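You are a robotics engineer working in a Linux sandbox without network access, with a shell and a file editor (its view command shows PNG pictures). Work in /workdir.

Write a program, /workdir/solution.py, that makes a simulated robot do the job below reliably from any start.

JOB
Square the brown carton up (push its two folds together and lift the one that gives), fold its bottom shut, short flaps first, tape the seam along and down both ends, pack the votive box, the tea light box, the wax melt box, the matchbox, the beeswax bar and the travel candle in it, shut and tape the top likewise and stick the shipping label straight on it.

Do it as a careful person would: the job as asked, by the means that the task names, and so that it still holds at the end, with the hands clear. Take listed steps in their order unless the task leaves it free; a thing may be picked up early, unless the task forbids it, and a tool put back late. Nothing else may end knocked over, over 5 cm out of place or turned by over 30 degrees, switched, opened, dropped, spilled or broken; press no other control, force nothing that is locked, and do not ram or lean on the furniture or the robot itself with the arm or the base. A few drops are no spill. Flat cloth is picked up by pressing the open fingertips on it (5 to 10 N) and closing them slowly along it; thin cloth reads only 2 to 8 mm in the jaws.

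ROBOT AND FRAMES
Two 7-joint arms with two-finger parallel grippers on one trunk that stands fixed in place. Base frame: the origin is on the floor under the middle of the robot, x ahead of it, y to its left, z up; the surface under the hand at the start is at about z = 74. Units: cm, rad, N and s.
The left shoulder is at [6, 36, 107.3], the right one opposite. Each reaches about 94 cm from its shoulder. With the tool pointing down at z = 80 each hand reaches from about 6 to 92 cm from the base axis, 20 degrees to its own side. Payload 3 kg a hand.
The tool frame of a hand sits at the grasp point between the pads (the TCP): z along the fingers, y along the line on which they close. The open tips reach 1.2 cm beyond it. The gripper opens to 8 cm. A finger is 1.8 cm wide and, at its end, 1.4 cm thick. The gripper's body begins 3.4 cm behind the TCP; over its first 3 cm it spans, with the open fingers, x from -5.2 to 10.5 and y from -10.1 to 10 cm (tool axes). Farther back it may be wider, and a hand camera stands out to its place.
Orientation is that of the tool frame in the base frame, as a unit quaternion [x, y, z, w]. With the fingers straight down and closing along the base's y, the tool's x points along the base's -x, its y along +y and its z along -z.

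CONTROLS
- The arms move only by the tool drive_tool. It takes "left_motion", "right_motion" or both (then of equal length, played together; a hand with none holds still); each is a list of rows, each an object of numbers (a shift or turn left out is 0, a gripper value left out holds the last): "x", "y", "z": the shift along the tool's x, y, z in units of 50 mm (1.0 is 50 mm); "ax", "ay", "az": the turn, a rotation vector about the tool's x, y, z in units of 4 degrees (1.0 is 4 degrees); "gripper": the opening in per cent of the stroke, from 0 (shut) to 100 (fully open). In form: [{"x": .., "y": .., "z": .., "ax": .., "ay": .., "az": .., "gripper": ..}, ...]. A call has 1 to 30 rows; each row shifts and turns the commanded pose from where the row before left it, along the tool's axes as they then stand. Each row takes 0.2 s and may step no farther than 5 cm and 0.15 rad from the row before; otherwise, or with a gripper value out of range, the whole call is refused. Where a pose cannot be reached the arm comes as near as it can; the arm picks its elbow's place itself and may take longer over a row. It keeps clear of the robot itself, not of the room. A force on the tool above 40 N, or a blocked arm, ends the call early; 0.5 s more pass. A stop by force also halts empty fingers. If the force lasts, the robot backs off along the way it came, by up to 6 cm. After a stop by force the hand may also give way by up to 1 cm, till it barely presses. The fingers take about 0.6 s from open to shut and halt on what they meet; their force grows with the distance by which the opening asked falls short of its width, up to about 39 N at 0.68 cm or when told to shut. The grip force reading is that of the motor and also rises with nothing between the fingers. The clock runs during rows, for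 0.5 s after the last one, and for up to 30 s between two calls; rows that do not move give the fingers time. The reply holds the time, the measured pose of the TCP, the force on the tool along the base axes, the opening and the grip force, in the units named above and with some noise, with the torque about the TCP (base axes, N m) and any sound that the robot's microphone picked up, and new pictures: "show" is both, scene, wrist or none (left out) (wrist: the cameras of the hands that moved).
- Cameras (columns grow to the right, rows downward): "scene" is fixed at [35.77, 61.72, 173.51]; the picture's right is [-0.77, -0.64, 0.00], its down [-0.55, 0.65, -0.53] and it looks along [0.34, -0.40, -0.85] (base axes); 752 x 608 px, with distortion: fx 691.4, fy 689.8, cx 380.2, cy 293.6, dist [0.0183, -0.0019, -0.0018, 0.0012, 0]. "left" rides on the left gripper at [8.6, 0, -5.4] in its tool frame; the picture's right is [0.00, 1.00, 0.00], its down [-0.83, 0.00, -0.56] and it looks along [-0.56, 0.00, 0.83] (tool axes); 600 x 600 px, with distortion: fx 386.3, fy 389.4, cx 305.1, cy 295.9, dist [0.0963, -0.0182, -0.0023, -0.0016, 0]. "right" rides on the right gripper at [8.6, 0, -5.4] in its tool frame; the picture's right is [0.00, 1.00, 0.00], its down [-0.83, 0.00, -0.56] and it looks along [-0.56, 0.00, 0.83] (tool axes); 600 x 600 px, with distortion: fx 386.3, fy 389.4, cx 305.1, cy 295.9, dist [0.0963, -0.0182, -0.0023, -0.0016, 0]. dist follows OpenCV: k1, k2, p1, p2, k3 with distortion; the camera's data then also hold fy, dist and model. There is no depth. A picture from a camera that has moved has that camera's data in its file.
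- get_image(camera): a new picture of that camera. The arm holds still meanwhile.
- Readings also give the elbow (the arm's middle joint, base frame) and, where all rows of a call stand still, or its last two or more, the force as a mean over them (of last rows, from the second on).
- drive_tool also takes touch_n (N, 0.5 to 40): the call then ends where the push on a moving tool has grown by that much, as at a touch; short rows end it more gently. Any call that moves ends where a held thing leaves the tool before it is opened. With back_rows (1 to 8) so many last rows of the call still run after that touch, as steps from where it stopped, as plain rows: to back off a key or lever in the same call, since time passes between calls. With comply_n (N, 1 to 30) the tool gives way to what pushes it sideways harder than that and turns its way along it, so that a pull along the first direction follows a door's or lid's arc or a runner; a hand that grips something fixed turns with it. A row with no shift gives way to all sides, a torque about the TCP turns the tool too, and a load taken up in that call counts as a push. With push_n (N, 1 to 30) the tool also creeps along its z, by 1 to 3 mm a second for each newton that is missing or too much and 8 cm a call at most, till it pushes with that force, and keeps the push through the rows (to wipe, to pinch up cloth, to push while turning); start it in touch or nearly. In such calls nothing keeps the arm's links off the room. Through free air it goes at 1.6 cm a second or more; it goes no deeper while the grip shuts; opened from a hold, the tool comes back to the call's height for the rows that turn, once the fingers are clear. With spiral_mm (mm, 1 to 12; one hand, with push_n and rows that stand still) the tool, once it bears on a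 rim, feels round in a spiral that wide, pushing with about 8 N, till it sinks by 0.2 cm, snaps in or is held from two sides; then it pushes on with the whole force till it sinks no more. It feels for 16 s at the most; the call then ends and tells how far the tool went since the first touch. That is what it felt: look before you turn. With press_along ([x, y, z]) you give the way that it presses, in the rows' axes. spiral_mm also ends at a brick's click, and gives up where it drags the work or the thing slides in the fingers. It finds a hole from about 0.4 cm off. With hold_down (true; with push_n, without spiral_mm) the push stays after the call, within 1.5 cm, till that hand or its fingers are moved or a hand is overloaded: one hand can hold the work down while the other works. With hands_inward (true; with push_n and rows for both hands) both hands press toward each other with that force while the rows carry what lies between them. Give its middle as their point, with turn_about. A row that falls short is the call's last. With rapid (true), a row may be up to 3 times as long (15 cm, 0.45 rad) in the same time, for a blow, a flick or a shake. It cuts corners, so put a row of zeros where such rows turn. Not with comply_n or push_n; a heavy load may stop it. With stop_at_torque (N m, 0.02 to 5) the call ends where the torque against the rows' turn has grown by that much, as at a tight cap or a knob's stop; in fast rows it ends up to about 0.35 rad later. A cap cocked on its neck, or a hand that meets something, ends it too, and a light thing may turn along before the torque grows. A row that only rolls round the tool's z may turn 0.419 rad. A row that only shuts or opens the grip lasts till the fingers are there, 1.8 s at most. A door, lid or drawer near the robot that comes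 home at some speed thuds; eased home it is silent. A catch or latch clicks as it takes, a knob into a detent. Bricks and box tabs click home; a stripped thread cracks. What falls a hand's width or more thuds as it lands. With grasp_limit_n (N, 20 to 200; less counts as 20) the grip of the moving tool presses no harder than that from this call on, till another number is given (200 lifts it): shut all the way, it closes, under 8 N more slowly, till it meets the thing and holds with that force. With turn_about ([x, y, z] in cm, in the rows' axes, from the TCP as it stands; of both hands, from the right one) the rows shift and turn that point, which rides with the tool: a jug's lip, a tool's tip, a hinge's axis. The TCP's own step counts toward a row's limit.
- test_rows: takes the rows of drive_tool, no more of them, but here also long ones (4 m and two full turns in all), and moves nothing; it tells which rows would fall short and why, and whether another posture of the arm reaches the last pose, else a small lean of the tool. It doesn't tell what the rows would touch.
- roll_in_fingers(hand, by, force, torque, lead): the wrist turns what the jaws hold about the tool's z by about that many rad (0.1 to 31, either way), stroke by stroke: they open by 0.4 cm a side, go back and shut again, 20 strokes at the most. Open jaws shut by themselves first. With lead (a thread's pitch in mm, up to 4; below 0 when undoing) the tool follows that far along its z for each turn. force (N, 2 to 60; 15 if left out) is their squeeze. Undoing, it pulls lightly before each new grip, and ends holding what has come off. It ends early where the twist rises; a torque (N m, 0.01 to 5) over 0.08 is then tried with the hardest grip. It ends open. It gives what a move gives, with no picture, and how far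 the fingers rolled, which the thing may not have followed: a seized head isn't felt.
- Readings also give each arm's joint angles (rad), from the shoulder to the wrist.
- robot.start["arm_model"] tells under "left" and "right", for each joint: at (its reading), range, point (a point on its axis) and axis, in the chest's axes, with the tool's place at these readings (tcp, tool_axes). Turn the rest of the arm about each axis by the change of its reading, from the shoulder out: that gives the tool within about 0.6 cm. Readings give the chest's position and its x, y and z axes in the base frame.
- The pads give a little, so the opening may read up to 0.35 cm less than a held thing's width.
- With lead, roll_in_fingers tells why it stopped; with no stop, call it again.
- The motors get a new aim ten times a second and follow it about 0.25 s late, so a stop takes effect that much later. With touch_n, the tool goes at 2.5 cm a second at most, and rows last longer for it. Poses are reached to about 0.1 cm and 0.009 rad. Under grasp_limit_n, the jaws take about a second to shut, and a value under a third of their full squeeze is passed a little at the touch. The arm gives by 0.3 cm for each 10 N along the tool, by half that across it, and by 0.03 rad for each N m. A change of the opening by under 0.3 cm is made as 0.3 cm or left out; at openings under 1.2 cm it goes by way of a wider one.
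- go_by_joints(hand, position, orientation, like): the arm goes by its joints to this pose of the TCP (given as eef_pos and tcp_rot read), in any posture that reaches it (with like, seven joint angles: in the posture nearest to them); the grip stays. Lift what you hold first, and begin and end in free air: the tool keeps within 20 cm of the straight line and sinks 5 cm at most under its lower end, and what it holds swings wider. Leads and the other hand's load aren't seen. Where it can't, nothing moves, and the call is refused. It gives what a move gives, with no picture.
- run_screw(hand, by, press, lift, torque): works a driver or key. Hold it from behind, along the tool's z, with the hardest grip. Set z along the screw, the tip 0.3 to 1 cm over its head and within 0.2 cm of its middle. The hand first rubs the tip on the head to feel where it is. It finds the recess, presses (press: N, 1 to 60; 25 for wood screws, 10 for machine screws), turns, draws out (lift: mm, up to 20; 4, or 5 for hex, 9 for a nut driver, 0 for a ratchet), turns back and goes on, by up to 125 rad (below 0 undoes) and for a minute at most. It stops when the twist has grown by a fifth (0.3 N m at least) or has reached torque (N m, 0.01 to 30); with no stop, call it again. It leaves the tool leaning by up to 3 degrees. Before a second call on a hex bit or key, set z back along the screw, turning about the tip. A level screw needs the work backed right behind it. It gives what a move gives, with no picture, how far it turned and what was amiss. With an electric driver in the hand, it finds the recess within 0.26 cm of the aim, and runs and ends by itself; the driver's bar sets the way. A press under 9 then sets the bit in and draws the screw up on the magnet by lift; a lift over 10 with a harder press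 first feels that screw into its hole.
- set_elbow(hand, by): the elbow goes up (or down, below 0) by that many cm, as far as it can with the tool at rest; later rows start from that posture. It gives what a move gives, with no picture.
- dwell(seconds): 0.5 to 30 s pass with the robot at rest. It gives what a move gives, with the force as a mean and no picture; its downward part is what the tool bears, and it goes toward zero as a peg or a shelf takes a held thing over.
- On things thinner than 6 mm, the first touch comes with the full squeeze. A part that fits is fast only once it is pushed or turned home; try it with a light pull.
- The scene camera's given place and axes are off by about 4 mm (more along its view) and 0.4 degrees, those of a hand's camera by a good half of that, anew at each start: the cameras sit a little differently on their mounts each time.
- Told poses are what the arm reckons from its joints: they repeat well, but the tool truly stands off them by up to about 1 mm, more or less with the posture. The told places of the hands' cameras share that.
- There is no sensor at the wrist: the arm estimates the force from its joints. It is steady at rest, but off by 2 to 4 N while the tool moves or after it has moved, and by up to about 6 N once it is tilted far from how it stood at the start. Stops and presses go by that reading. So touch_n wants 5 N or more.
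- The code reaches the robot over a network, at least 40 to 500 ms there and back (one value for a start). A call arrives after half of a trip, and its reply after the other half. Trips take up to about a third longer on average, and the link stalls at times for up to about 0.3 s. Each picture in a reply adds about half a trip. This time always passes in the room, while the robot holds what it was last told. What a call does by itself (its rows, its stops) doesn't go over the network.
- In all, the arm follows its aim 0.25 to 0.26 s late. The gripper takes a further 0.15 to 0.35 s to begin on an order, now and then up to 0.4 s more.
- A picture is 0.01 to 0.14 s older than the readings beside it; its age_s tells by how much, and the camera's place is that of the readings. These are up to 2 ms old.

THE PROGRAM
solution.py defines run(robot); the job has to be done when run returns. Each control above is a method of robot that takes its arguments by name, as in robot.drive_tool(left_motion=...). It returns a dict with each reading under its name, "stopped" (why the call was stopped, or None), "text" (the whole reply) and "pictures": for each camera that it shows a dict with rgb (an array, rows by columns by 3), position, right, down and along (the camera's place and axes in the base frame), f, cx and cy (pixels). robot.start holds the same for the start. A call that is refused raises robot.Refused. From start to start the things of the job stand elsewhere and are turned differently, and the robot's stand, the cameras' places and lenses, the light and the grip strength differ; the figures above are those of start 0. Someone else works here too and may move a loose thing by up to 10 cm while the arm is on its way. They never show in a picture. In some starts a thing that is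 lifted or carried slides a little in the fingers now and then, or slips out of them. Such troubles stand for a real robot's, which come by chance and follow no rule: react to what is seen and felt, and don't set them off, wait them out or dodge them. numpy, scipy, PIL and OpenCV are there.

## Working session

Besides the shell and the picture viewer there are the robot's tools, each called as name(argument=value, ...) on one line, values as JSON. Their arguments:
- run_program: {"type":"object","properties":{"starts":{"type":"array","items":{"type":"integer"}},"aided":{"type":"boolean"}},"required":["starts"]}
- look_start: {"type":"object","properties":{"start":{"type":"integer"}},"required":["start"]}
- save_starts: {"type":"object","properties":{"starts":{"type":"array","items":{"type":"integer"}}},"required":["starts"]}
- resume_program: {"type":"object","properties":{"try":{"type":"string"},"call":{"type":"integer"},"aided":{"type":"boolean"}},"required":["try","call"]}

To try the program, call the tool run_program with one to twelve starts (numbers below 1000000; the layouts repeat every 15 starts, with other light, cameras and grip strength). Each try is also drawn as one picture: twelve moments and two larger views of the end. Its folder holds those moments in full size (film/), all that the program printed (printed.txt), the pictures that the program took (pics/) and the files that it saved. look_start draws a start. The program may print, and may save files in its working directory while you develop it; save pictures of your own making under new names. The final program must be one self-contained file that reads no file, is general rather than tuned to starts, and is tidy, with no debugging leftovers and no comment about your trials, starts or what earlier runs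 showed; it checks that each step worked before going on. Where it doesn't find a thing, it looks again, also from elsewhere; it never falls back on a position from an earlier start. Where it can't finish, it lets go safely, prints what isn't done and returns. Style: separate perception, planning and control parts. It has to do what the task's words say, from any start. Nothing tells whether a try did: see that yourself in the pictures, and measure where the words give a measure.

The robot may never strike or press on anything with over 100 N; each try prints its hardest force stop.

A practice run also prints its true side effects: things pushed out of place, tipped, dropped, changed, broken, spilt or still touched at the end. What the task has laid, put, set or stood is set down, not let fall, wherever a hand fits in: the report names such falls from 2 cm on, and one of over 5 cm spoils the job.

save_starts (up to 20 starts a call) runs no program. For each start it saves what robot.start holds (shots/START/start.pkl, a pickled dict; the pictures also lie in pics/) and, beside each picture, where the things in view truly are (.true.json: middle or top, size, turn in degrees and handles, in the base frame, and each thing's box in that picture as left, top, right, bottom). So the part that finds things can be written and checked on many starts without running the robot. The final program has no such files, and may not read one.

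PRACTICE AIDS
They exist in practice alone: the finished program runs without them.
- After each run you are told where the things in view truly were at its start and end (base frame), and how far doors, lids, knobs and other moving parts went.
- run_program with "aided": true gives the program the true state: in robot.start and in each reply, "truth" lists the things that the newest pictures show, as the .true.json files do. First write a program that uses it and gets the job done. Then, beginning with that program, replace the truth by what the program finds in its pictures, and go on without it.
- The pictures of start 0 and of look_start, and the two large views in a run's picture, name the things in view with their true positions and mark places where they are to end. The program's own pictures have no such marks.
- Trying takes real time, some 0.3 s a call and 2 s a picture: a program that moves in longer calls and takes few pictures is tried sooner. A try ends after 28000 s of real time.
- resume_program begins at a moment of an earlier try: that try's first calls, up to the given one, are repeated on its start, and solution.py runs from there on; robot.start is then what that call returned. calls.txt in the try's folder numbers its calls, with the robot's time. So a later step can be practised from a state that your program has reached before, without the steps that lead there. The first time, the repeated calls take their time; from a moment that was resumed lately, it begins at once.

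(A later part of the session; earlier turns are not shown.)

```bash
cd /workdir; cat dev/e_job.py
```

```text
from d_control import *  #D
from b_see import *  #D


# ======================================================================================================================
# The job: look, plan, act, and check each step
# ======================================================================================================================

GOODS_LOOKS = [((56, 44, 120), (72, 44)), ((58, 22, 116), (78, 22)), ((58, 62, 116), (76, 60)),
               ((70, 46, 114), (78, 36)), ((44, 36, 114), (62, 36)), ((58, 12, 118), (72, -4))]
CARTON_LOOKS = [((54, 14, 122), (72, 7)), ((52, 28, 120), (70, 18)), ((58, 6, 118), (74, -4))]
TOOL_LOOKS = [((56, -26, 120), (74, -26)), ((60, -42, 114), (78, -38)), ((58, -12, 116), (76, -18)), ((48, -34, 114), (68, -30))]


class Job:
    """What is known of the table, and the steps that change it."""

    def __init__(self, robot):
        self.arms = Arms(robot)
        self.white, self.goods, self.packed = {}, {}, []
        self.carton = self.gun = self.gun_place = self.gun_seat = self.station = self.table_end = None
        self.taped, self.put_back = False, None

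    # Looking ----------------------------------------------------------------------------------------------------------

    def view(self, hand):
        reply = self.arms.picture(hand)
        view = View(reply, hand, self.white.get(hand))
        self.white[hand] = view.white
        keep(reply, hand, view)  #D
        return view

    def look(self, hand, eye, target):
        self.arms.rise(106, [hand])
        self.arms.jump(hand, eye_pose(eye, (*target, TABLE)[:3]))
        return self.view(hand)

    def park(self, hand):
        self.arms.rise(106, [hand])
        self.arms.jump(hand, PARK[hand])

    def gun_parts(self):
        return [self.gun.carry(part) for part in GUN_PARTS] if self.gun else []

    def loose_parts(self):
        return self.gun_parts() + [pose.carry(good_shape(name)) for name, pose in self.goods.items()]

    def lookalikes(self):
        """What has a colour like that of card."""
        return self.gun_parts()[1:2] + [pose.carry(good_shape(name)) for name, pose in self.goods.items() if name in (CANDLE, BEESWAX)]

    def note_goods(self, view):
        """Update the places of the goods that this view shows, and give their names. One in another's place is mistaken for it."""
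        found = find_goods(view, [name for name in SLOTS if name not in self.packed], self.gun_parts() + self.carton_cover())
        unseen = [pose for name, pose in self.goods.items() if name not in found]
        found = {name: pose for name, pose in found.items() if all(np.linalg.norm(pose.p - other.p) > 2.8 for other in unseen)}
        self.goods.update(found)
        return set(found)

    def carton_cover(self):
        return self.carton.parts() if isinstance(self.carton, StandingCarton) else []

    def find_goods(self, names):
        missing = set(names)
        for eye, target in GOODS_LOOKS:
            missing -= self.note_goods(self.look(LEFT, eye, target))
            if not missing:
                return
        for name in missing:
            self.goods.pop(name, None)
        raise Failed(f"the {' and the '.join(sorted(missing))} cannot be found")

    def find_gun(self):
        for eye, target in TOOL_LOOKS:
            gun, quality = fit_gun(self.look(RIGHT, eye, target), self.gun)
            cmp_flat("red tape gun", gun, quality)  #D
            if quality > 0.55:
                self.gun = gun
                return
        raise Failed("the tape gun cannot be found")

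    def find_label(self):
        for eye, target in TOOL_LOOKS:
            label, quality = fit_label(self.look(RIGHT, eye, target))
            cmp_flat("shipping label", label, quality)  #D
            if quality > 0.8:
                return label
        raise Failed("the label cannot be found")

    def find_carton(self, guess, offsets=((-20, 22), (-24, 19), (-8, 28)), hands=HANDS):
        """Fit the carton to views from both sides, and from other places if it does not fit."""
        standing = isinstance(guess, StandingCarton)
        middle = guess.rim.p if standing else guess.middle
        for x, y in offsets:
            eyes = {hand: (max(middle[0] + x, 40), np.clip(middle[1], 0, 16) + SIDE[hand] * y, max(middle[2] + 23, 112)) for hand in hands}
            views = [self.look(hand, eye, middle - 3 * Z) for hand, eye in eyes.items()]
            carton, quality = (fit_standing_carton(views, guess, self.lookalikes()) if standing
                               else fit_lying_carton(views, guess, self.lookalikes()))
            cmp_carton(carton, quality, views)  #D
            if quality > 0.5 and carton.values[0] > TABLE_EDGE:
                self.carton, self.taped = carton, standing and seam_taped(views, carton.top)
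                return carton
        raise Failed("the carton is not where or as it should be")

    def confirm_carton(self):
        """From just above the carton: has anybody moved it since it was looked at?"""
        share = agreement([self.view(hand) for hand in HANDS], self.carton.parts(), self.lookalikes())
        if share < 0.8: say(f"confirm {share:.2f}")  #D
        if share < 0.2:
            raise Failed("the carton has moved")

    # Trying again -----------------------------------------------------------------------------------------------------

    def let_go(self, hands=HANDS):
        """Put back what is held, and take the hands clear."""
        arms, put_back, self.put_back = self.arms, self.put_back, None
        for hand in hands:
            arms.forget_aim(hand)
        try:
            if put_back:
                put_back()
        except Failed as why:
            print(f"Could not put it back: {why}")
            failed(self)  #D
        for hand in hands:
            if arms.aim[hand].p[2] < 105:
                arms.set_jaw(hand, min(arms.jaw(hand) + 1.5, 8))
                arms.follow({hand: [arms.aim[hand].backed(4)]}, step=1)
        with contextlib.suppress(Stopped):
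            arms.rise(108, hands)

    def persist(self, step, *arguments, tries=3, hands=HANDS):
        """Do a step that begins by looking and ends by checking, anew where it fails."""
        for _ in range(tries - 1):
            try:
                return step(*arguments)
            except Failed as why:
                print(f"Trying again: {why}")
                failed(self)  #D
                self.let_go(hands)
        return step(*arguments)

    # The goods --------------------------------------------------------------------------------------------------------

    def over_carton(self):
        """The height at which a hand with a good passes over the carton."""
        return np.vstack(self.carton.parts())[:, 2].max() + 6.5

    def pick(self, name, grip):
        """Hover over the good, look at it once more, and take it."""
        arms, good = self.arms, self.goods[name]
        hover = (good * grip).backed(8).opened(8)
        high = hover.at_height(max(hover.p[2], self.over_carton(), 90))
        high = high.shifted(max(0, 2 - spare_reach(LEFT, high)) * unit(SHOULDER[LEFT] - high.p))
        arms.rise(high.p[2], [LEFT])
        arms.swing({LEFT: [high, hover]})
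        before = dict(self.goods)
        seen = self.note_goods(self.view(LEFT))
        cmp_flat(name, self.goods[name] if name in seen else None, 0)  #D
        if name not in seen or any(np.linalg.norm(self.goods[n].p - before[n].p) > 2.2 for n in seen & set(before)):
            raise Failed(f"things are not where they were near the {name}")
        turn = 0 if name == CANDLE else wrap(self.goods[name].yaw - good.yaw, 90 if name == VOTIVE else 180)
        self.goods[name] = Pose.level(*self.goods[name].p, good.yaw + turn)
        grasp = self.goods[name] * grip
        self.put_back = lambda: self.drop_off(name, grasp)
        grasp_good(arms, name, grasp)

    def drop_off(self, name, grasp):
        """Take the good that is in the fingers back to where it stood."""
        if holds(self.arms, name):
            if np.linalg.norm((self.arms.aim[LEFT].p - grasp.p)[:2]) > 4:
                self.arms.rise(self.over_carton(), [LEFT])
                self.arms.swing({LEFT: [grasp.opened(None).at_height(self.arms.aim[LEFT].p[2])]})
            set_down(self.arms, name, grasp.opened(None))

    def move_good(self, name, grip, place):
        self.pick(name, grip)
        goal = (place * grip).opened(None)
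        height = max(self.over_carton(), goal.p[2] + 6)
        self.arms.rise(height, [LEFT])
        self.arms.swing({LEFT: [goal.at_height(height)]}, step=3, turn=6)
        set_down(self.arms, name, goal)
        self.put_back, self.goods[name] = None, place
        self.arms.move(LEFT, self.arms.aim[LEFT].backed(6), step=1.5)

    def packing_obstacles(self):
        return cloud(self.carton_cover() or StandingCarton(True, *self.station.p[:2], 0, 90, 0, -58, 0, -58).parts())

    def plan_fetch(self, awkward):
        """The move of one good that brings those named nearer to being ready for packing."""
        present, reserved = cloud(self.carton.parts() + self.gun_parts()), self.packing_obstacles()
        if not self.carton_cover():
            brace = [brace_pose(self.carton).carry(box(*corners)) for corners in hand_boxes(0)[:3]]
            reserved = np.vstack([reserved, cloud(self.carton.shifted(4 * self.carton.across).parts() + brace)])
        return plan_fetch(awkward, self.goods, present, reserved, self.table_end)

    def lay_out_goods(self):
        """While the carton is still flat, fetch the goods that the hand could not get at once it stands."""
        for _ in range(8):
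            hidden = hidden_goods(self.goods, self.packing_obstacles())
            fetch = hidden and self.plan_fetch(hidden)
            if not fetch:
                return
            try:
                self.move_good(*fetch)
            except Failed as why:
                print(f"Trying again: {why}")
                failed(self)  #D
                self.let_go()
            self.find_goods(SLOTS)

    def make_room(self, carton, lane):
        """Fetch the goods away that stand where the left hand is to brace the carton."""
        for name in list(self.goods):
            fetch = brace_room(carton, lane, goods_cloud({name: self.goods[name]})) < 0.1 and self.plan_fetch([name])
            if fetch:
                say(f"room {name}")  #D
                self.move_good(*fetch)
                self.park(LEFT)

    def ready_grip(self, name):
        """The grip that takes the good for packing, once it or its neighbours have been moved to allow one."""
        for _ in range(5):
            self.find_goods([name])
            merit, grip = packing_grip(name, self.goods[name], np.vstack([self.packing_obstacles(), goods_cloud(self.goods, name)]))
            if merit > 0:
                return grip
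            fetch = self.plan_fetch([name])
            if not fetch:
                break
            self.move_good(*fetch)
        raise Failed(f"there is no way to take the {name}")

    def pack_good(self, name):
        arms, floor = self.arms, self.carton.floor
        self.pick(name, self.ready_grip(name))
        goal = (slot_pose(self.carton, name) * grip_on(name, *SLOTS[name][2:])).opened(None)
        try:
            arms.rise(self.over_carton(), [LEFT])
            arms.swing({LEFT: [goal.at_height(self.over_carton())]}, step=3, turn=6)
            set_down(arms, name, goal, feel=name != TEA)
        except Failed as why:
            failed(self)  #D
            arms.forget_aim(LEFT)
            lost = "left the tool" in str(why) or not holds(arms, name)
            if not lost or np.linalg.norm((arms.aim[LEFT].p - goal.p)[:2]) > 3:
                raise
            print(f"The {name} has slipped into the carton: {why}")
        self.put_back = None
        self.packed.append(name)
        del self.goods[name]
        if name == TEA:
            push_aside(arms, floor)
        arms.shift(LEFT, 4 * Z, step=1)
        arms.rise(101, [LEFT])
        see_packed(self, name)  #D

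    def pack(self):
        self.persist(self.flare)
        self.park(RIGHT)
        for name in SLOTS:
            self.persist(self.pack_good, name, tries=4)

    # The carton -------------------------------------------------------------------------------------------------------

    def survey(self):
        self.find_gun()
        self.gun_place = self.gun
        self.park(RIGHT)
        self.table_end = find_table_end(self.look(LEFT, *GOODS_LOOKS[0]))
        self.find_goods(SLOTS)
        self.table_end = max(self.table_end, *(good.p[1] + 3 for good in self.goods.values()))
        say(f"end {self.table_end:.1f}")  #D
        for eye, target in CARTON_LOOKS:
            view = self.look(LEFT, eye, target)
            guess = find_flat_carton(view)
            carton, quality = fit_lying_carton([view], guess, self.lookalikes(), flat=True) if guess else (None, 0.0)
            cmp_carton(carton, quality, [view]) if guess else None  #D
            if quality > 0.6:
                self.carton, self.station = carton, plan_station(self.gun, cloud(self.gun_parts()))
                return
        raise Failed("the carton cannot be found")

    def open_up(self):
        carton = self.find_carton(self.carton)
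        for _ in range(2):
            if carton.skew < 6 and plan_lane(carton, cloud(self.loose_parts()))[1] < 0.7:
                by = plan_drag(carton, cloud(self.loose_parts()))
                say(f"drag {by[:2]}")  #D
                drag_flat_carton(self.arms, carton, by)
                carton = self.find_carton(carton.shifted(by))
        if carton.skew < 25:
            lane = plan_lane(carton, cloud(self.loose_parts()))[2]
            by = plan_opening_shift(carton, lane, cloud(self.loose_parts()))
            self.make_room(carton.shifted(by, 35), lane)
            self.arms.swing({hand: [pose.shifted(22 * Z), pose.shifted(12 * Z)] for hand, pose in fold_fingers(carton, lane).items()})
            self.confirm_carton()
            open_folds(self.arms, carton, fold_fingers(carton, lane), by)
            if self.find_carton(carton.shifted(by, 38)).skew < 25:
                raise Failed("the carton did not open")

    def square(self):
        if self.carton.skew < 25:
            self.persist(self.open_up)
        elif self.find_carton(self.carton).skew < 25:
            raise Failed("the carton has fallen flat")
        if self.carton.skew < 70:
            lane = plan_creasing_lane(self.carton, cloud(self.loose_parts()))
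            self.make_room(self.carton, lane)
            set_creases(self.arms, self.carton, lane, self.confirm_carton)
            if self.find_carton(self.carton.shifted(0, 83)).skew < 70:
                raise Failed("the carton does not stay square")

    def stand(self):
        if isinstance(self.carton, LyingCarton):
            carton, self.station = self.find_carton(self.carton), plan_station(self.gun, cloud(self.loose_parts()))
            self.park(LEFT)
            stand_up(self.arms, carton, self.station, self.confirm_carton)
            self.carton = StandingCarton(False, *self.station.p[:2], 0, carton.skew, 0, 0, 0, 0)
        self.find_carton(self.carton)

    def shut(self):
        """Shut the upper end, which the left hand then holds down."""
        carton = self.find_carton(self.carton)
        long = carton.flaps[[LEFT_FLAP, RIGHT_FLAP]]
        if min(long) > 72:
            return hold_seam(self.arms, carton.top)
        if max(long) < 20:
            fold_short_flaps(self.arms, carton, self.confirm_carton)
            carton = self.find_carton(carton.with_flaps(78, long.mean()))
            if min(carton.flaps[[FAR_FLAP, NEAR_FLAP]]) < 45:
                raise Failed("a short flap did not stay down")
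        shut_long_flaps(self.arms, carton, self.confirm_carton)
        carton = self.find_carton(carton.with_flaps(90, 90), ((-4, 30), (4, 28), (-10, 32)), [RIGHT])
        if min(carton.flaps[[LEFT_FLAP, RIGHT_FLAP]]) < 70:
            raise Failed("a long flap is not shut")

    def pick_gun(self):
        self.find_gun()
        grasp = gun_grasp(self.gun).opened(8)
        self.arms.swing({RIGHT: [grasp.shifted(28 * Z), grasp.shifted(13 * Z)]})
        gun, quality = fit_gun(self.view(RIGHT), self.gun)
        cmp_flat("red tape gun", gun, quality)  #D
        if quality < 0.5 or gun.apart(self.gun) > 2.5:
            raise Failed("the tape gun is not where it was seen")
        self.gun = gun
        take_gun(self.arms, gun_grasp(gun).opened(6))
        self.gun_seat, self.put_back = fit_gun_seat(self.view(RIGHT), self.arms.pose(RIGHT)), self.put_gun_back

    def gun_slide(self):
        """How far the gun has slid and turned in the fingers since it was taken."""
        if self.arms.jaw(RIGHT) < 1.5:
            raise Failed("the gun has slipped out of the fingers")
        slide = fit_gun_seat(self.view(RIGHT), self.arms.pose(RIGHT), self.gun_seat) - self.gun_seat
        if abs(slide[0]) > 0.4 or abs(slide[3]) > 2: say(f"slide{slide[0]:.1f},{slide[3]:.0f}")  #D
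        return slide

    def put_gun_back(self):
        return_gun(self.arms, self.gun_place, gun_grip(self.gun_slide()), self.carton.top)
        lay_gun_down(self.arms, gun_grasp(self.gun_place, gun_grip(self.gun_slide())))
        self.gun, self.put_back = self.gun_place, None

    def bring_gun(self):
        """Bring the gun to the far wall, held just as it was taken."""
        self.pick_gun()
        taping = Taping(self.arms, self.carton.top)
        taping.approach()
        along, _, _, turn = self.gun_slide()
        if abs(along) > 0.9 or abs(turn) > 4:
            raise Failed("the gun has slid in the fingers")
        return taping

    def shut_and_tape(self):
        self.shut()
        self.persist(self.bring_gun, tries=4, hands=[RIGHT]).lay()
        try:
            self.put_gun_back()
        except Failed as why:
            print(f"Trying again: {why}")
            failed(self)  #D
            self.let_go([RIGHT])
        self.arms.shift(LEFT, 4 * Z, step=1)
        if min(self.find_carton(self.carton).flaps[[LEFT_FLAP, RIGHT_FLAP]]) < 72 or not self.taped:
            raise Failed("the tape does not hold the flaps")

    def turn_upright(self):
        if not self.carton.upright:
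            self.station = plan_station(self.gun, cloud(self.loose_parts()))
            turn_over(self.arms, self.find_carton(self.carton), self.station, self.confirm_carton)
            self.carton = StandingCarton(True, *self.station.p[:2], 0, 90, 0, 0, 0, 0)
        self.find_carton(self.carton)
        if self.taped:
            self.carton = StandingCarton(False, *self.carton.values[:4], 90, 90, 90, 90)
            raise Failed("the carton still stands bottom up")

    def flare(self):
        carton = self.find_carton(self.carton)
        flare_long_flaps(self.arms, carton, self.confirm_carton)
        if max(self.find_carton(carton.with_flaps(0, -58)).flaps[[LEFT_FLAP, RIGHT_FLAP]]) > -40:
            raise Failed("the long flaps do not stay out of the way")

    def pick_label(self, place):
        arms, label = self.arms, self.find_label()
        pinch = label_pinch(label)
        hover = pinch.shifted(17 * Z - 8 * label.R[:, 0])
        for posture in LABEL_POSTURES:
            arms.jump(RIGHT, hover, posture)
            if arms.reaches(RIGHT, [pinch.shifted(-5 * label.R[:, 0]), pinch, hover, laying_pose(place, 58), laying_pose(place, 14)]):
                break
        seen, quality = fit_label(self.view(RIGHT))
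        cmp_flat("shipping label", seen, quality)  #D
        if quality < 0.6 or seen.apart(label) > 2.5:
            raise Failed("the label is not where it was seen")
        take_label(arms, between(label, seen, 0.5))

    def put_label_on(self):
        arms, top = self.arms, self.find_carton(self.carton).top
        place = top * LABEL_PLACE
        arms.swing({LEFT: [Pose(top.at(0, 14, 16), tool_axes(-Z, top.R[:, 1]), 8)]})
        hold_left_flap(arms, top)
        self.pick_label(place)
        self.view(RIGHT)  #D
        stick_label(arms, place)
        smooth_label(arms, place)
        arms.shift(LEFT, 4 * Z, step=1)
        self.park(LEFT)

    def check_label(self):
        place = self.carton.top * LABEL_PLACE
        for eye in (place.at(-14, -8, 28), place.at(-6, -16, 28), place.at(-18, 2, 30)):
            stuck, quality = fit_label(self.look(RIGHT, eye, place.p), place.p[2])
            cmp_flat("shipping label", stuck, quality); say(f"label off {place.local(stuck.p).round(1)} {stuck.yaw - place.yaw:.1f}" if stuck else "")  #D
            if quality > 0.6 and stuck.apart(place) < 3:
                return
        raise Failed("the label does not lie straight on the carton")


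def run(robot):
    job = Job(robot)
    steps = [("find the things", job.survey, 2),
             ("lay the goods out", job.lay_out_goods, 2),
             ("square the carton up", job.square, 3),
             ("stand it bottom up", job.stand, 3),
             ("shut and tape the bottom", job.shut_and_tape, 3),
             ("turn the carton over", job.turn_upright, 3),
             ("pack the goods", job.pack, 1),
             ("shut and tape the top", job.shut_and_tape, 3),
             ("stick the label on", job.put_label_on, 3),
             ("get the label straight", job.check_label, 1)]
    steps = restore(job, steps)  #D
    for done, (what, step, tries) in enumerate(steps):
        if stage(job, what): return  #D
        try:
            job.persist(step, tries=tries)
        except Failed as why:
            failed(job)  #D
            print(f"Stopped: {why}. Not done: {'; '.join(what for what, _, _ in steps[done:])}.")
            job.let_go()
            return
    job.park(RIGHT)
    print("The carton is packed, taped and labelled.")
```

```bash
cd /workdir; cat dev/c_plan.py
```

```text
from a_core import *  #D


# ======================================================================================================================
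# Planning: reach, clearance, and the poses of the hands in each step
# ======================================================================================================================

PARK = {LEFT: Pose([44, 46, 110], DOWN, 8), RIGHT: Pose([44, -36, 110], DOWN, 8)}


def spare_reach(hand, pose):
    """How much farther the arm could stretch at this pose."""
    along = pose.R[:, 2]
    wrist = pose.p - 21.0 * along - SHOULDER[hand]
    return 71.2 - math.hypot(np.linalg.norm(np.cross(wrist, along)) - 8.8, wrist @ along)


def forearm_end(hand, pose):
    along, wrist = pose.R[:, 2], pose.at(0, 0, -21)
    return wrist + 8.8 * unit(np.cross(along, np.cross(SHOULDER[hand] - wrist, along)))


def wrist_bend(hand, pose):
    """About how far the fingers point up from the line of the forearm, which they can by 27."""
    line, along = forearm_end(hand, pose) - SHOULDER[hand], pose.R[:, 2]
    length = np.linalg.norm(line)
    forearm = math.acos(min((39.3 ** 2 + length ** 2 - 32.7 ** 2) / (2 * 39.3 * length), 1)) - math.asin(line[2] / length)
    return 12 + math.degrees(forearm - math.atan2(-along[2], along[:2] @ unit(line[:2])))


def lean(R):
    """Split a tool frame into the swing of its fingers from straight down (a rotation vector) and the camera's heading."""
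    axis = np.cross(-Z, R[:, 2])
    swing = axis * math.atan2(np.linalg.norm(axis), -R[2, 2]) / max(np.linalg.norm(axis), 1e-9)
    return swing, bearing(Rotation.from_rotvec(-swing).apply(R[:, 0]))


def wrist_roll(hand, pose):
    """About how far the last joint stands from the middle of its range, which ends at 164 either way."""
    return wrap(lean(pose.R)[1] - bearing(pose.p - SHOULDER[hand]) - 135 * SIDE[hand])


def plain_posture(hand, pose):
    """Rough joint angles for the pose with the elbow up."""
    turn, roll = bearing(pose.p - SHOULDER[hand]), wrist_roll(hand, pose)
    return [-SIDE[hand] * turn, 0, 0, 126, 0, 57, SIDE[hand] * roll - 45]


def swing_over(hand, start, goal):
    """Waypoints from one pose to another that turn the hand the way its last joint allows."""
    (swing0, camera0), (swing1, _) = lean(start.R), lean(goal.R)
    turn = (wrist_roll(hand, goal) + bearing(goal.p - SHOULDER[hand])
            - wrist_roll(hand, start) - bearing(start.p - SHOULDER[hand]))
    count = int(max(abs(turn), math.degrees(np.linalg.norm(swing1 - swing0))) / 22.4) + 1
    return [Pose(start.p + (goal.p - start.p) * share,
                 Rotation.from_rotvec(swing0 + (swing1 - swing0) * share).as_matrix() @ tool_axes(-Z, heading(camera0 + turn * share)),
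                 goal.jaw) for share in np.arange(1, count + 1) / count]


def eye_pose(eye, target):
    """The open hand with its camera at `eye` and the target a little off the picture's middle, clear of the fingers."""
    sight = unit(np.subtract(target, eye))
    ahead = heading(bearing(sight))
    return Pose.placing([8.6, 0, -5.4], eye, rot(np.cross(Z, ahead), 24) @ tool_axes(sight, -ahead), 8)


def gap(points, others):
    return float(cKDTree(points).query(others)[0].min(initial=99))


def hand_gap(pose, jaw, points):
    """The least distance from the hand's parts to any of the points."""
    boxes, local = hand_boxes(jaw), pose.local(points)
    local = local[np.linalg.norm(local, axis=1) < 20]
    beyond = np.maximum(boxes[:, :1] - local, local - boxes[:, 1:])
    return float((np.linalg.norm(np.maximum(beyond, 0), axis=2) + np.minimum(beyond.max(axis=2), 0)).min(initial=99))


def wrist_gap(hand, pose, points):
    """The least distance from the wrist and the forearm to any of the points."""
    wrist, inner = pose.at(0, 0, -21), forearm_end(hand, pose)
    back = unit(SHOULDER[hand] - inner)
    return min(float(np.linalg.norm(points - centre, axis=1).min(initial=99)) - radius
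               for centre, radius in ((pose.at(0, 0, -14), 5), (wrist, 6), (inner, 7.5), (inner + 10 * back, 6), (inner + 20 * back, 5)))


def fold_fingers(carton, lane):
    """Both shut hands outside the folds of the nearly flat carton, `lane` along the tube from its middle."""
    axis, across, low = carton.axis, carton.across, TABLE + TIP + 0.1
    left, right = carton.hinge + lane * axis + (LONG + 1.7) * across, carton.fold(carton.skew) + lane * axis - 1.7 * across
    return {LEFT: Pose([*left[:2], low], tool_axes(-Z, across), 0),
            RIGHT: Pose([*right[:2], max(low + 0.05, right[2] - 0.4)], tool_axes(-Z, -across), 0)}


def plan_lane(carton, obstacles):
    """Where along the folds the fingers have most room: (merit, room, lane)."""
    choices = []
    for lane in np.arange(-3, 3.1, 1.0):
        room = min(min(hand_gap(pose, 0, obstacles), spare_reach(hand, pose), 1.2) for hand, pose in fold_fingers(carton, lane).items())
        choices.append((room - abs(lane) / 15, room, lane))
    return max(choices)


def plan_drag(carton, obstacles):
    """The shift of the flat carton that leaves room for the fingers at both folds."""
    tree, body, choices = cKDTree(obstacles), cloud(carton.parts()), []
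    present = tree.query(body)[0].min()
    for by in (left * Y - back * X for back in range(0, 13, 2) for left in range(-4, 5)):
        if carton.hinge[0] + by[0] > 60 or not by[0]:
            free = min(tree.query(body + share * by, distance_upper_bound=2)[0].min() for share in (0.5, 1))
            choices.append((plan_lane(carton.shifted(by), obstacles)[0] + min(free - min(present, 1), 0) - np.linalg.norm(by) / 40, by))
    return max(choices, key=lambda choice: choice[0])[1]


def brace_pose(carton):
    """The left fingers against the left fold, the hand leaning away from the wall that rises there."""
    corner = carton.hinge + (LONG - 0.4 + 0.5 * ramp(carton.skew, 45, 85)) * carton.across + 0.7 * Z
    return Pose.placing([-0.9, 0, TIP], corner, rot(carton.axis, -28) @ tool_axes(-Z, carton.across), 0)


def hook_pose(carton, skew, sink=0.0):
    """The right hand over the raised fold: one fingertip on the back wall, the other outside the right wall."""
    across, tilt, half = carton.across, 20, 2.0
    fingers, closing = sin(tilt) * across - cos(tilt) * Z, cos(tilt) * across + sin(tilt) * Z
    inner, outer, fold = TIP * fingers + half * closing, TIP * fingers - half * closing, carton.fold(skew)
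    height = fold[2] + CARD - sink - inner[2]
    drop = fold[2] - (height + outer[2])
    by_tip = (drop * cos(skew) - CARD) / sin(skew)
    by_pad = (drop + CARD / 2) * sin(tilt) / cos(tilt) - CARD * sin(skew)
    return Pose(fold * [1, 1, 0] + (min(by_tip, by_pad) - outer @ across) * across + height * Z, tool_axes(fingers, -carton.axis), 2 * half)


def brace_room(carton, lane, obstacles):
    brace = brace_pose(carton).shifted(lane * carton.axis)
    return min(hand_gap(brace.shifted(out * carton.across), 0, obstacles) for out in (0, 2))


def plan_creasing_lane(carton, obstacles):
    """Where along the tube the one hand has room to brace it, and the other can reach over."""
    def merit(lane):
        reach = spare_reach(RIGHT, hook_pose(carton, 137).shifted(lane * carton.axis))
        return min(brace_room(carton, lane, obstacles), 0.8) + min(reach, 0.8) - abs(lane) / 10

    return max((-3, -2, -1, 0, 1, 2, 3), key=merit)


def plan_opening_shift(carton, lane, obstacles):
    """Where to slide the half-open carton, so that the right arm can take its fold all the way over."""
    choices = []
    for back in range(0, 11):
        for right in range(2, 15):
            by = -back * X - right * carton.across
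            moved = carton.shifted(by, 35)
            room = min(gap(cloud(moved.parts() + moved.shifted(0, 137).parts()), obstacles), brace_room(moved, lane, obstacles))
            reach = spare_reach(RIGHT, hook_pose(moved, 137))
            if moved.hinge[0] > 60 or not back:
                choices.append((3 * min(room, 1.5) + min(reach, 4) - abs(moved.middle[0] - 67) / 8 - abs(moved.hinge[1] + 5) / 10, by))
    return max(choices, key=lambda choice: choice[0])[1]


def gun_grasp(gun, grip=GUN_GRASP):
    return Pose(gun.at(*ROLLER), gun.R) * grip


def gun_frame(roller, travel, slope):
    """The gun with its roller at a point, the handle leading and `slope` degrees above level."""
    u, v = -cos(slope) * travel - sin(slope) * Z, -sin(slope) * travel + cos(slope) * Z
    return Pose(roller, np.column_stack([u, v, np.cross(u, v)]))


def held_gun(hand, grip):
    return [(hand * grip.inverse()).carry(part - ROLLER) for part in GUN_PARTS]


def carried_low(hand, grip):
    """The hand at the height where the gun in it passes just over the goods, and its body over the feeder."""
    gun, body = np.vstack(held_gun(hand, grip)), hand.carry(box(*hand_boxes(0)[0]))
    return hand.shifted(max(TABLE + 4.5 - gun[:, 2].min(), LABEL_LEVEL + 2 - body[:, 2].min()) * Z)


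def gun_turn(flat, raised, grip):
    """Low waypoints over the gun's place that turn the hand from `flat` to the orientation `raised`, with no swing sideways."""
    way, drawn_in = [], max(flat.p[0] - 70, 0) * X
    for share in np.linspace(0, 1, 10):
        camera = unit(flat.R[:, 0] + share * (raised[:, 0] - flat.R[:, 0]))
        fingers = flat.R[:, 2] + min(1.5 * share, 1) * (raised[:, 2] - flat.R[:, 2])
        R = tool_axes(fingers - camera * (camera @ fingers), camera)
        way.append(carried_low(Pose(flat.p - min(2 * share, 1) * drawn_in, R), grip))
    return way


def beside(top, hand):
    """The hand moved sideways till the gun in it is clear of the carton's right wall."""
    return hand.shifted(min(-15 - top.local(hand.p)[1], 0) * top.R[:, 1])


def plan_station(gun, obstacles):
    """Where the carton is to stand: within reach of both arms, clear of the goods and of the hand that takes the gun."""
    def merit(spot):
        walls, flared = (cloud(StandingCarton(True, *spot, 0, 90, 0, flap, 0, flap).parts()) for flap in (0, -100))
        reach = spare_reach(RIGHT, gun_frame([spot[0] + LONG / 2 + 4, spot[1], TABLE + 5], -X, 87) * GUN_GRASP)
        return (min(gap(walls, obstacles), hand_gap(gun_grasp(gun), 6, walls), 4) + min(gap(flared, obstacles), 5) / 3
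                + min(reach, 1.5) - abs(spot[0] - 63) / 4 - abs(spot[1] - 9) / 8)

    return Pose.level(*max(((x, y) for x in (61, 62, 63) for y in range(4, 15)), key=merit), TABLE, 0)


def on_flap(crease, inward, R, angle, reach):
    """The pose whose shut fingertips touch the outer face of a flap, `reach` from its crease."""
    along, normal = cos(angle) * Z + sin(angle) * inward, sin(angle) * Z - cos(angle) * inward
    bulge = np.abs(normal @ R[:, :2]) @ [0.9, 1.4]
    return Pose.placing([0, 0, TIP], crease + reach * along + (CARD + bulge) * normal, R, 0)


# The goods go into two stacks in the lane that the short flaps leave free, in this order. For each: its place across
# the carton, its height over the floor, the lean of the hand, and how far off the good's middle the hand grips.
SLOTS = {TEA: (-0.8, 0.0, 25, 2.0), VOTIVE: (3.7, 0.0, 28, 0.0), CANDLE: (-4.2, 3.4, -5, 0.0),
         WAX: (3.2, 4.2, 18, 0.0), MATCHES: (-4.0, 7.1, 0, 0.0), BEESWAX: (3.3, 7.0, 10, 0.0)}


def slot_pose(carton, name):
    return carton.floor * Pose.level(0, *SLOTS[name][:2], 90)


def grip_on(name, tilt, offset=0.0, turn=0.0, roll=0.0):
    """The hand in the frame of a good, opened a little wider: leaning back from its camera by `tilt`, sideways by `roll`."""
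    length, width, height = SIZE[name]
    skew = 0 if name == CANDLE else wrap(turn, 90)
    jaw = ((width if abs(wrap(turn, 180)) < 45 else length) + 1.8 * abs(sin(skew))) / cos(skew) + 2.0 + 2 * abs(sin(roll))
    level = max(height - (0.3 if name == TEA and offset > 0 else 0.7), TIP * cos(tilt) + 0.9 * abs(sin(tilt)) + (jaw / 2 + 1.4) * abs(sin(roll)) + 0.25)
    return Pose([*(offset * heading(turn - skew))[:2], level], rot(Z, turn) @ rot(X, roll) @ rot(Y, -tilt) @ tool_axes(-Z, X), jaw)


def judge_grip(pose, obstacles):
    """Above zero where the left hand can take this grip; the larger, the more room it has."""
    reach = spare_reach(LEFT, pose) - 0.6
    limits = min(max(reach, reach / 2), (156 - abs(wrist_roll(LEFT, pose))) / 20, 9.2 - pose.jaw, 1.0)
    if limits < -0.6:
        return limits
    lowest = pose.carry(np.vstack([box(*corners) for corners in hand_boxes(0)[:3]]))[:, 2].min()
    return min(limits, (28 - wrist_bend(LEFT, pose)) / 5, lowest - TABLE - 0.3, wrist_gap(LEFT, pose, obstacles) - 1,
               *(hand_gap(pose.backed(back), min(pose.jaw, 8), obstacles) - 0.3 for back in (0, 2.5, 5, 8)))


def packing_grip(name, good, obstacles):
    """The grip that takes the good just as it is to be set in the carton, with its merit."""
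    grips = [grip_on(name, *SLOTS[name][2:], turn) for turn in range(0, 360, {CANDLE: 15, VOTIVE: 90}.get(name, 180))]
    merit, _, best = max((judge_grip(good * grip, obstacles), -abs(wrist_roll(LEFT, good * grip) + 30), k) for k, grip in enumerate(grips))
    return merit, grips[best]


def fetching_grip(name, good, obstacles):
    """The plainest grip that takes the good at all, with its merit."""
    choices, best = [], (-999, -9, None)
    for turn in range(0, 360, 15 if name == CANDLE else 90):
        end = -0.8 if name == CANDLE else 1.1 - SIZE[name][0 if turn % 180 == 0 else 1] / 2
        for skew in [0] if name == CANDLE else [0, -12, 12, -24, 24]:
            shapes = [(tilt, offset, roll, 0) for tilt in (0, -10, -20, -27, 10, 20, 30, 40, 50) for offset in (0, end / 2, end) for roll in (0, -6, 6, -12, 12)]
            shapes += [(tilt, end - beyond, 0, beyond) for tilt in (40, 45, 50) for beyond in (0.4, 0.8, 1.2, 1.6)]
            choices += [(abs(tilt) / 60 + abs(skew) / 20 + abs(offset) / 5 + abs(roll) / 16 + 2 * beyond ** 2, tilt, offset, turn + skew, roll)
                        for tilt, offset, roll, beyond in shapes]
    for cost, *shape in sorted(choices):
        if 1 - cost < best[0]:
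            break
        grip = grip_on(name, *shape)
        merit = judge_grip(good * grip, obstacles)
        best = max(best, (min(merit, 0.3) * 8 - 2.4 + merit - cost, merit, grip), key=lambda choice: choice[0])
    return best[1:]


def goods_cloud(goods, but=None):
    return cloud([pose.carry(good_shape(name)) for name, pose in goods.items() if name != but])


def packed_after(name, goods):
    return {other: pose for other, pose in goods.items() if list(SLOTS).index(other) > list(SLOTS).index(name)}


def awkward_goods(goods, fixed):
    """Those that cannot be taken for packing when their turn comes."""
    return [name for name in SLOTS if name in goods
            and packing_grip(name, goods[name], np.vstack([fixed, goods_cloud(packed_after(name, goods))]))[0] < 0.3]


def hidden_goods(goods, fixed):
    """Those that cannot even be fetched when their turn comes."""
    return [name for name in awkward_goods(goods, fixed)
            if fetching_grip(name, goods[name], np.vstack([fixed, goods_cloud(packed_after(name, goods))]))[0] < 0.6]


def plan_staging(name, goods, grip, fixed, table_end):
    """A free place on the table where a good can be set down from this grip and be taken up again for packing."""
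    obstacles = np.vstack([fixed, goods_cloud(goods, name)])
    left_by_then = np.vstack([fixed, goods_cloud(packed_after(name, goods))])
    tree, roll = cKDTree(obstacles[:, :2]), wrist_roll(LEFT, goods[name] * grip)
    clearance = {(x, y): tree.query((x, y))[0] for x in np.arange(58, 82, 1.5) for y in np.arange(min(table_end - 6, 68), 26, -1.5)}
    spots = sorted((spot for spot in clearance if clearance[spot] > SIZE[name][1] / 2 + 1.2),
                   key=lambda spot: abs(spot[0] - 66) / 12 + abs(spot[1] - 48) / 20 - min(clearance[spot], 8))
    allowed = set(awkward_goods(goods, fixed)) - {name}
    for room, count in ((0.6, 40), (0.1, 150)):
        for spot in spots[:count]:
            places = [Pose.level(*spot, TABLE, goods[name].yaw + turn) for turn in range(0, 360, 20)]
            for place in sorted(places, key=lambda place: abs(wrist_roll(LEFT, place * grip) - roll)):
                if (tree.query(goods_cloud({name: place})[:, :2])[0].min() > 1.2 and judge_grip(place * grip, obstacles) > min(room, 9.1 - grip.jaw)
                        and packing_grip(name, place, left_by_then)[0] > room + 0.3 and set(awkward_goods({**goods, name: place}, fixed)) <= allowed):
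                    return place
    return None


def plan_fetch(awkward, goods, present, reserved, table_end):
    """Which good to move, by which grip and where to: an awkward one, or else a neighbour that is in its way."""
    def grip_for(name, without=None):
        return fetching_grip(name, goods[name], np.vstack([present, goods_cloud({n: goods[n] for n in goods if n != without}, name)]))

    choices = [(name, *grip_for(name)) for name in awkward]
    name, merit, _ = max(choices, key=lambda choice: choice[1])
    if merit < 0.3:
        neighbours = [n for n in goods if n not in awkward and np.linalg.norm(goods[n].p - goods[name].p) < 15]
        choices += [(n, *grip_for(n)) for n in neighbours if grip_for(name, n)[0] > merit + 0.2]
    for name, merit, grip in sorted(choices, key=lambda choice: -choice[1]):
        place = merit > -0.5 and plan_staging(name, goods, grip, np.vstack([present, reserved]), table_end)
        if place:
            return name, grip, place
    return None


# The right hand points nearly level for the label, which it can only with the forearm rolled over: elbow out, or in.
LABEL_POSTURES = [-60, 60, 55, 120, -135, 30, 0], [68, 62, -62, 120, 135, 35, -170]
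LABEL_PLACE = Pose.level(0, -3.5, 0, 0)


def label_axes(forward, pitch):
    return tool_axes(cos(pitch) * forward - sin(pitch) * Z, np.cross(forward, Z))


def label_pinch(label):
    """The hand on the label's free end, which it bends up as it shuts."""
    R = label_axes(label.R[:, 0], 40)
    return Pose(label.at(2.85 - LABEL_LENGTH / 2, 0, 0.3) - 1.85 * R[:, 2], R, 4.8)


def laying_pose(place, slope):
    """The hand that holds the label's near end up at a slope, while its far end touches its place."""
    e1, length = place.R[:, 0], 10.35 - 0.6 * ramp(slope, 35, 14) ** 2
    return Pose(place.at(LABEL_LENGTH / 2 + 0.3, 0, 0) + length * (sin(slope) * Z - cos(slope) * e1), label_axes(e1, 50 + 8 * ramp(slope, 35, 18)))
```

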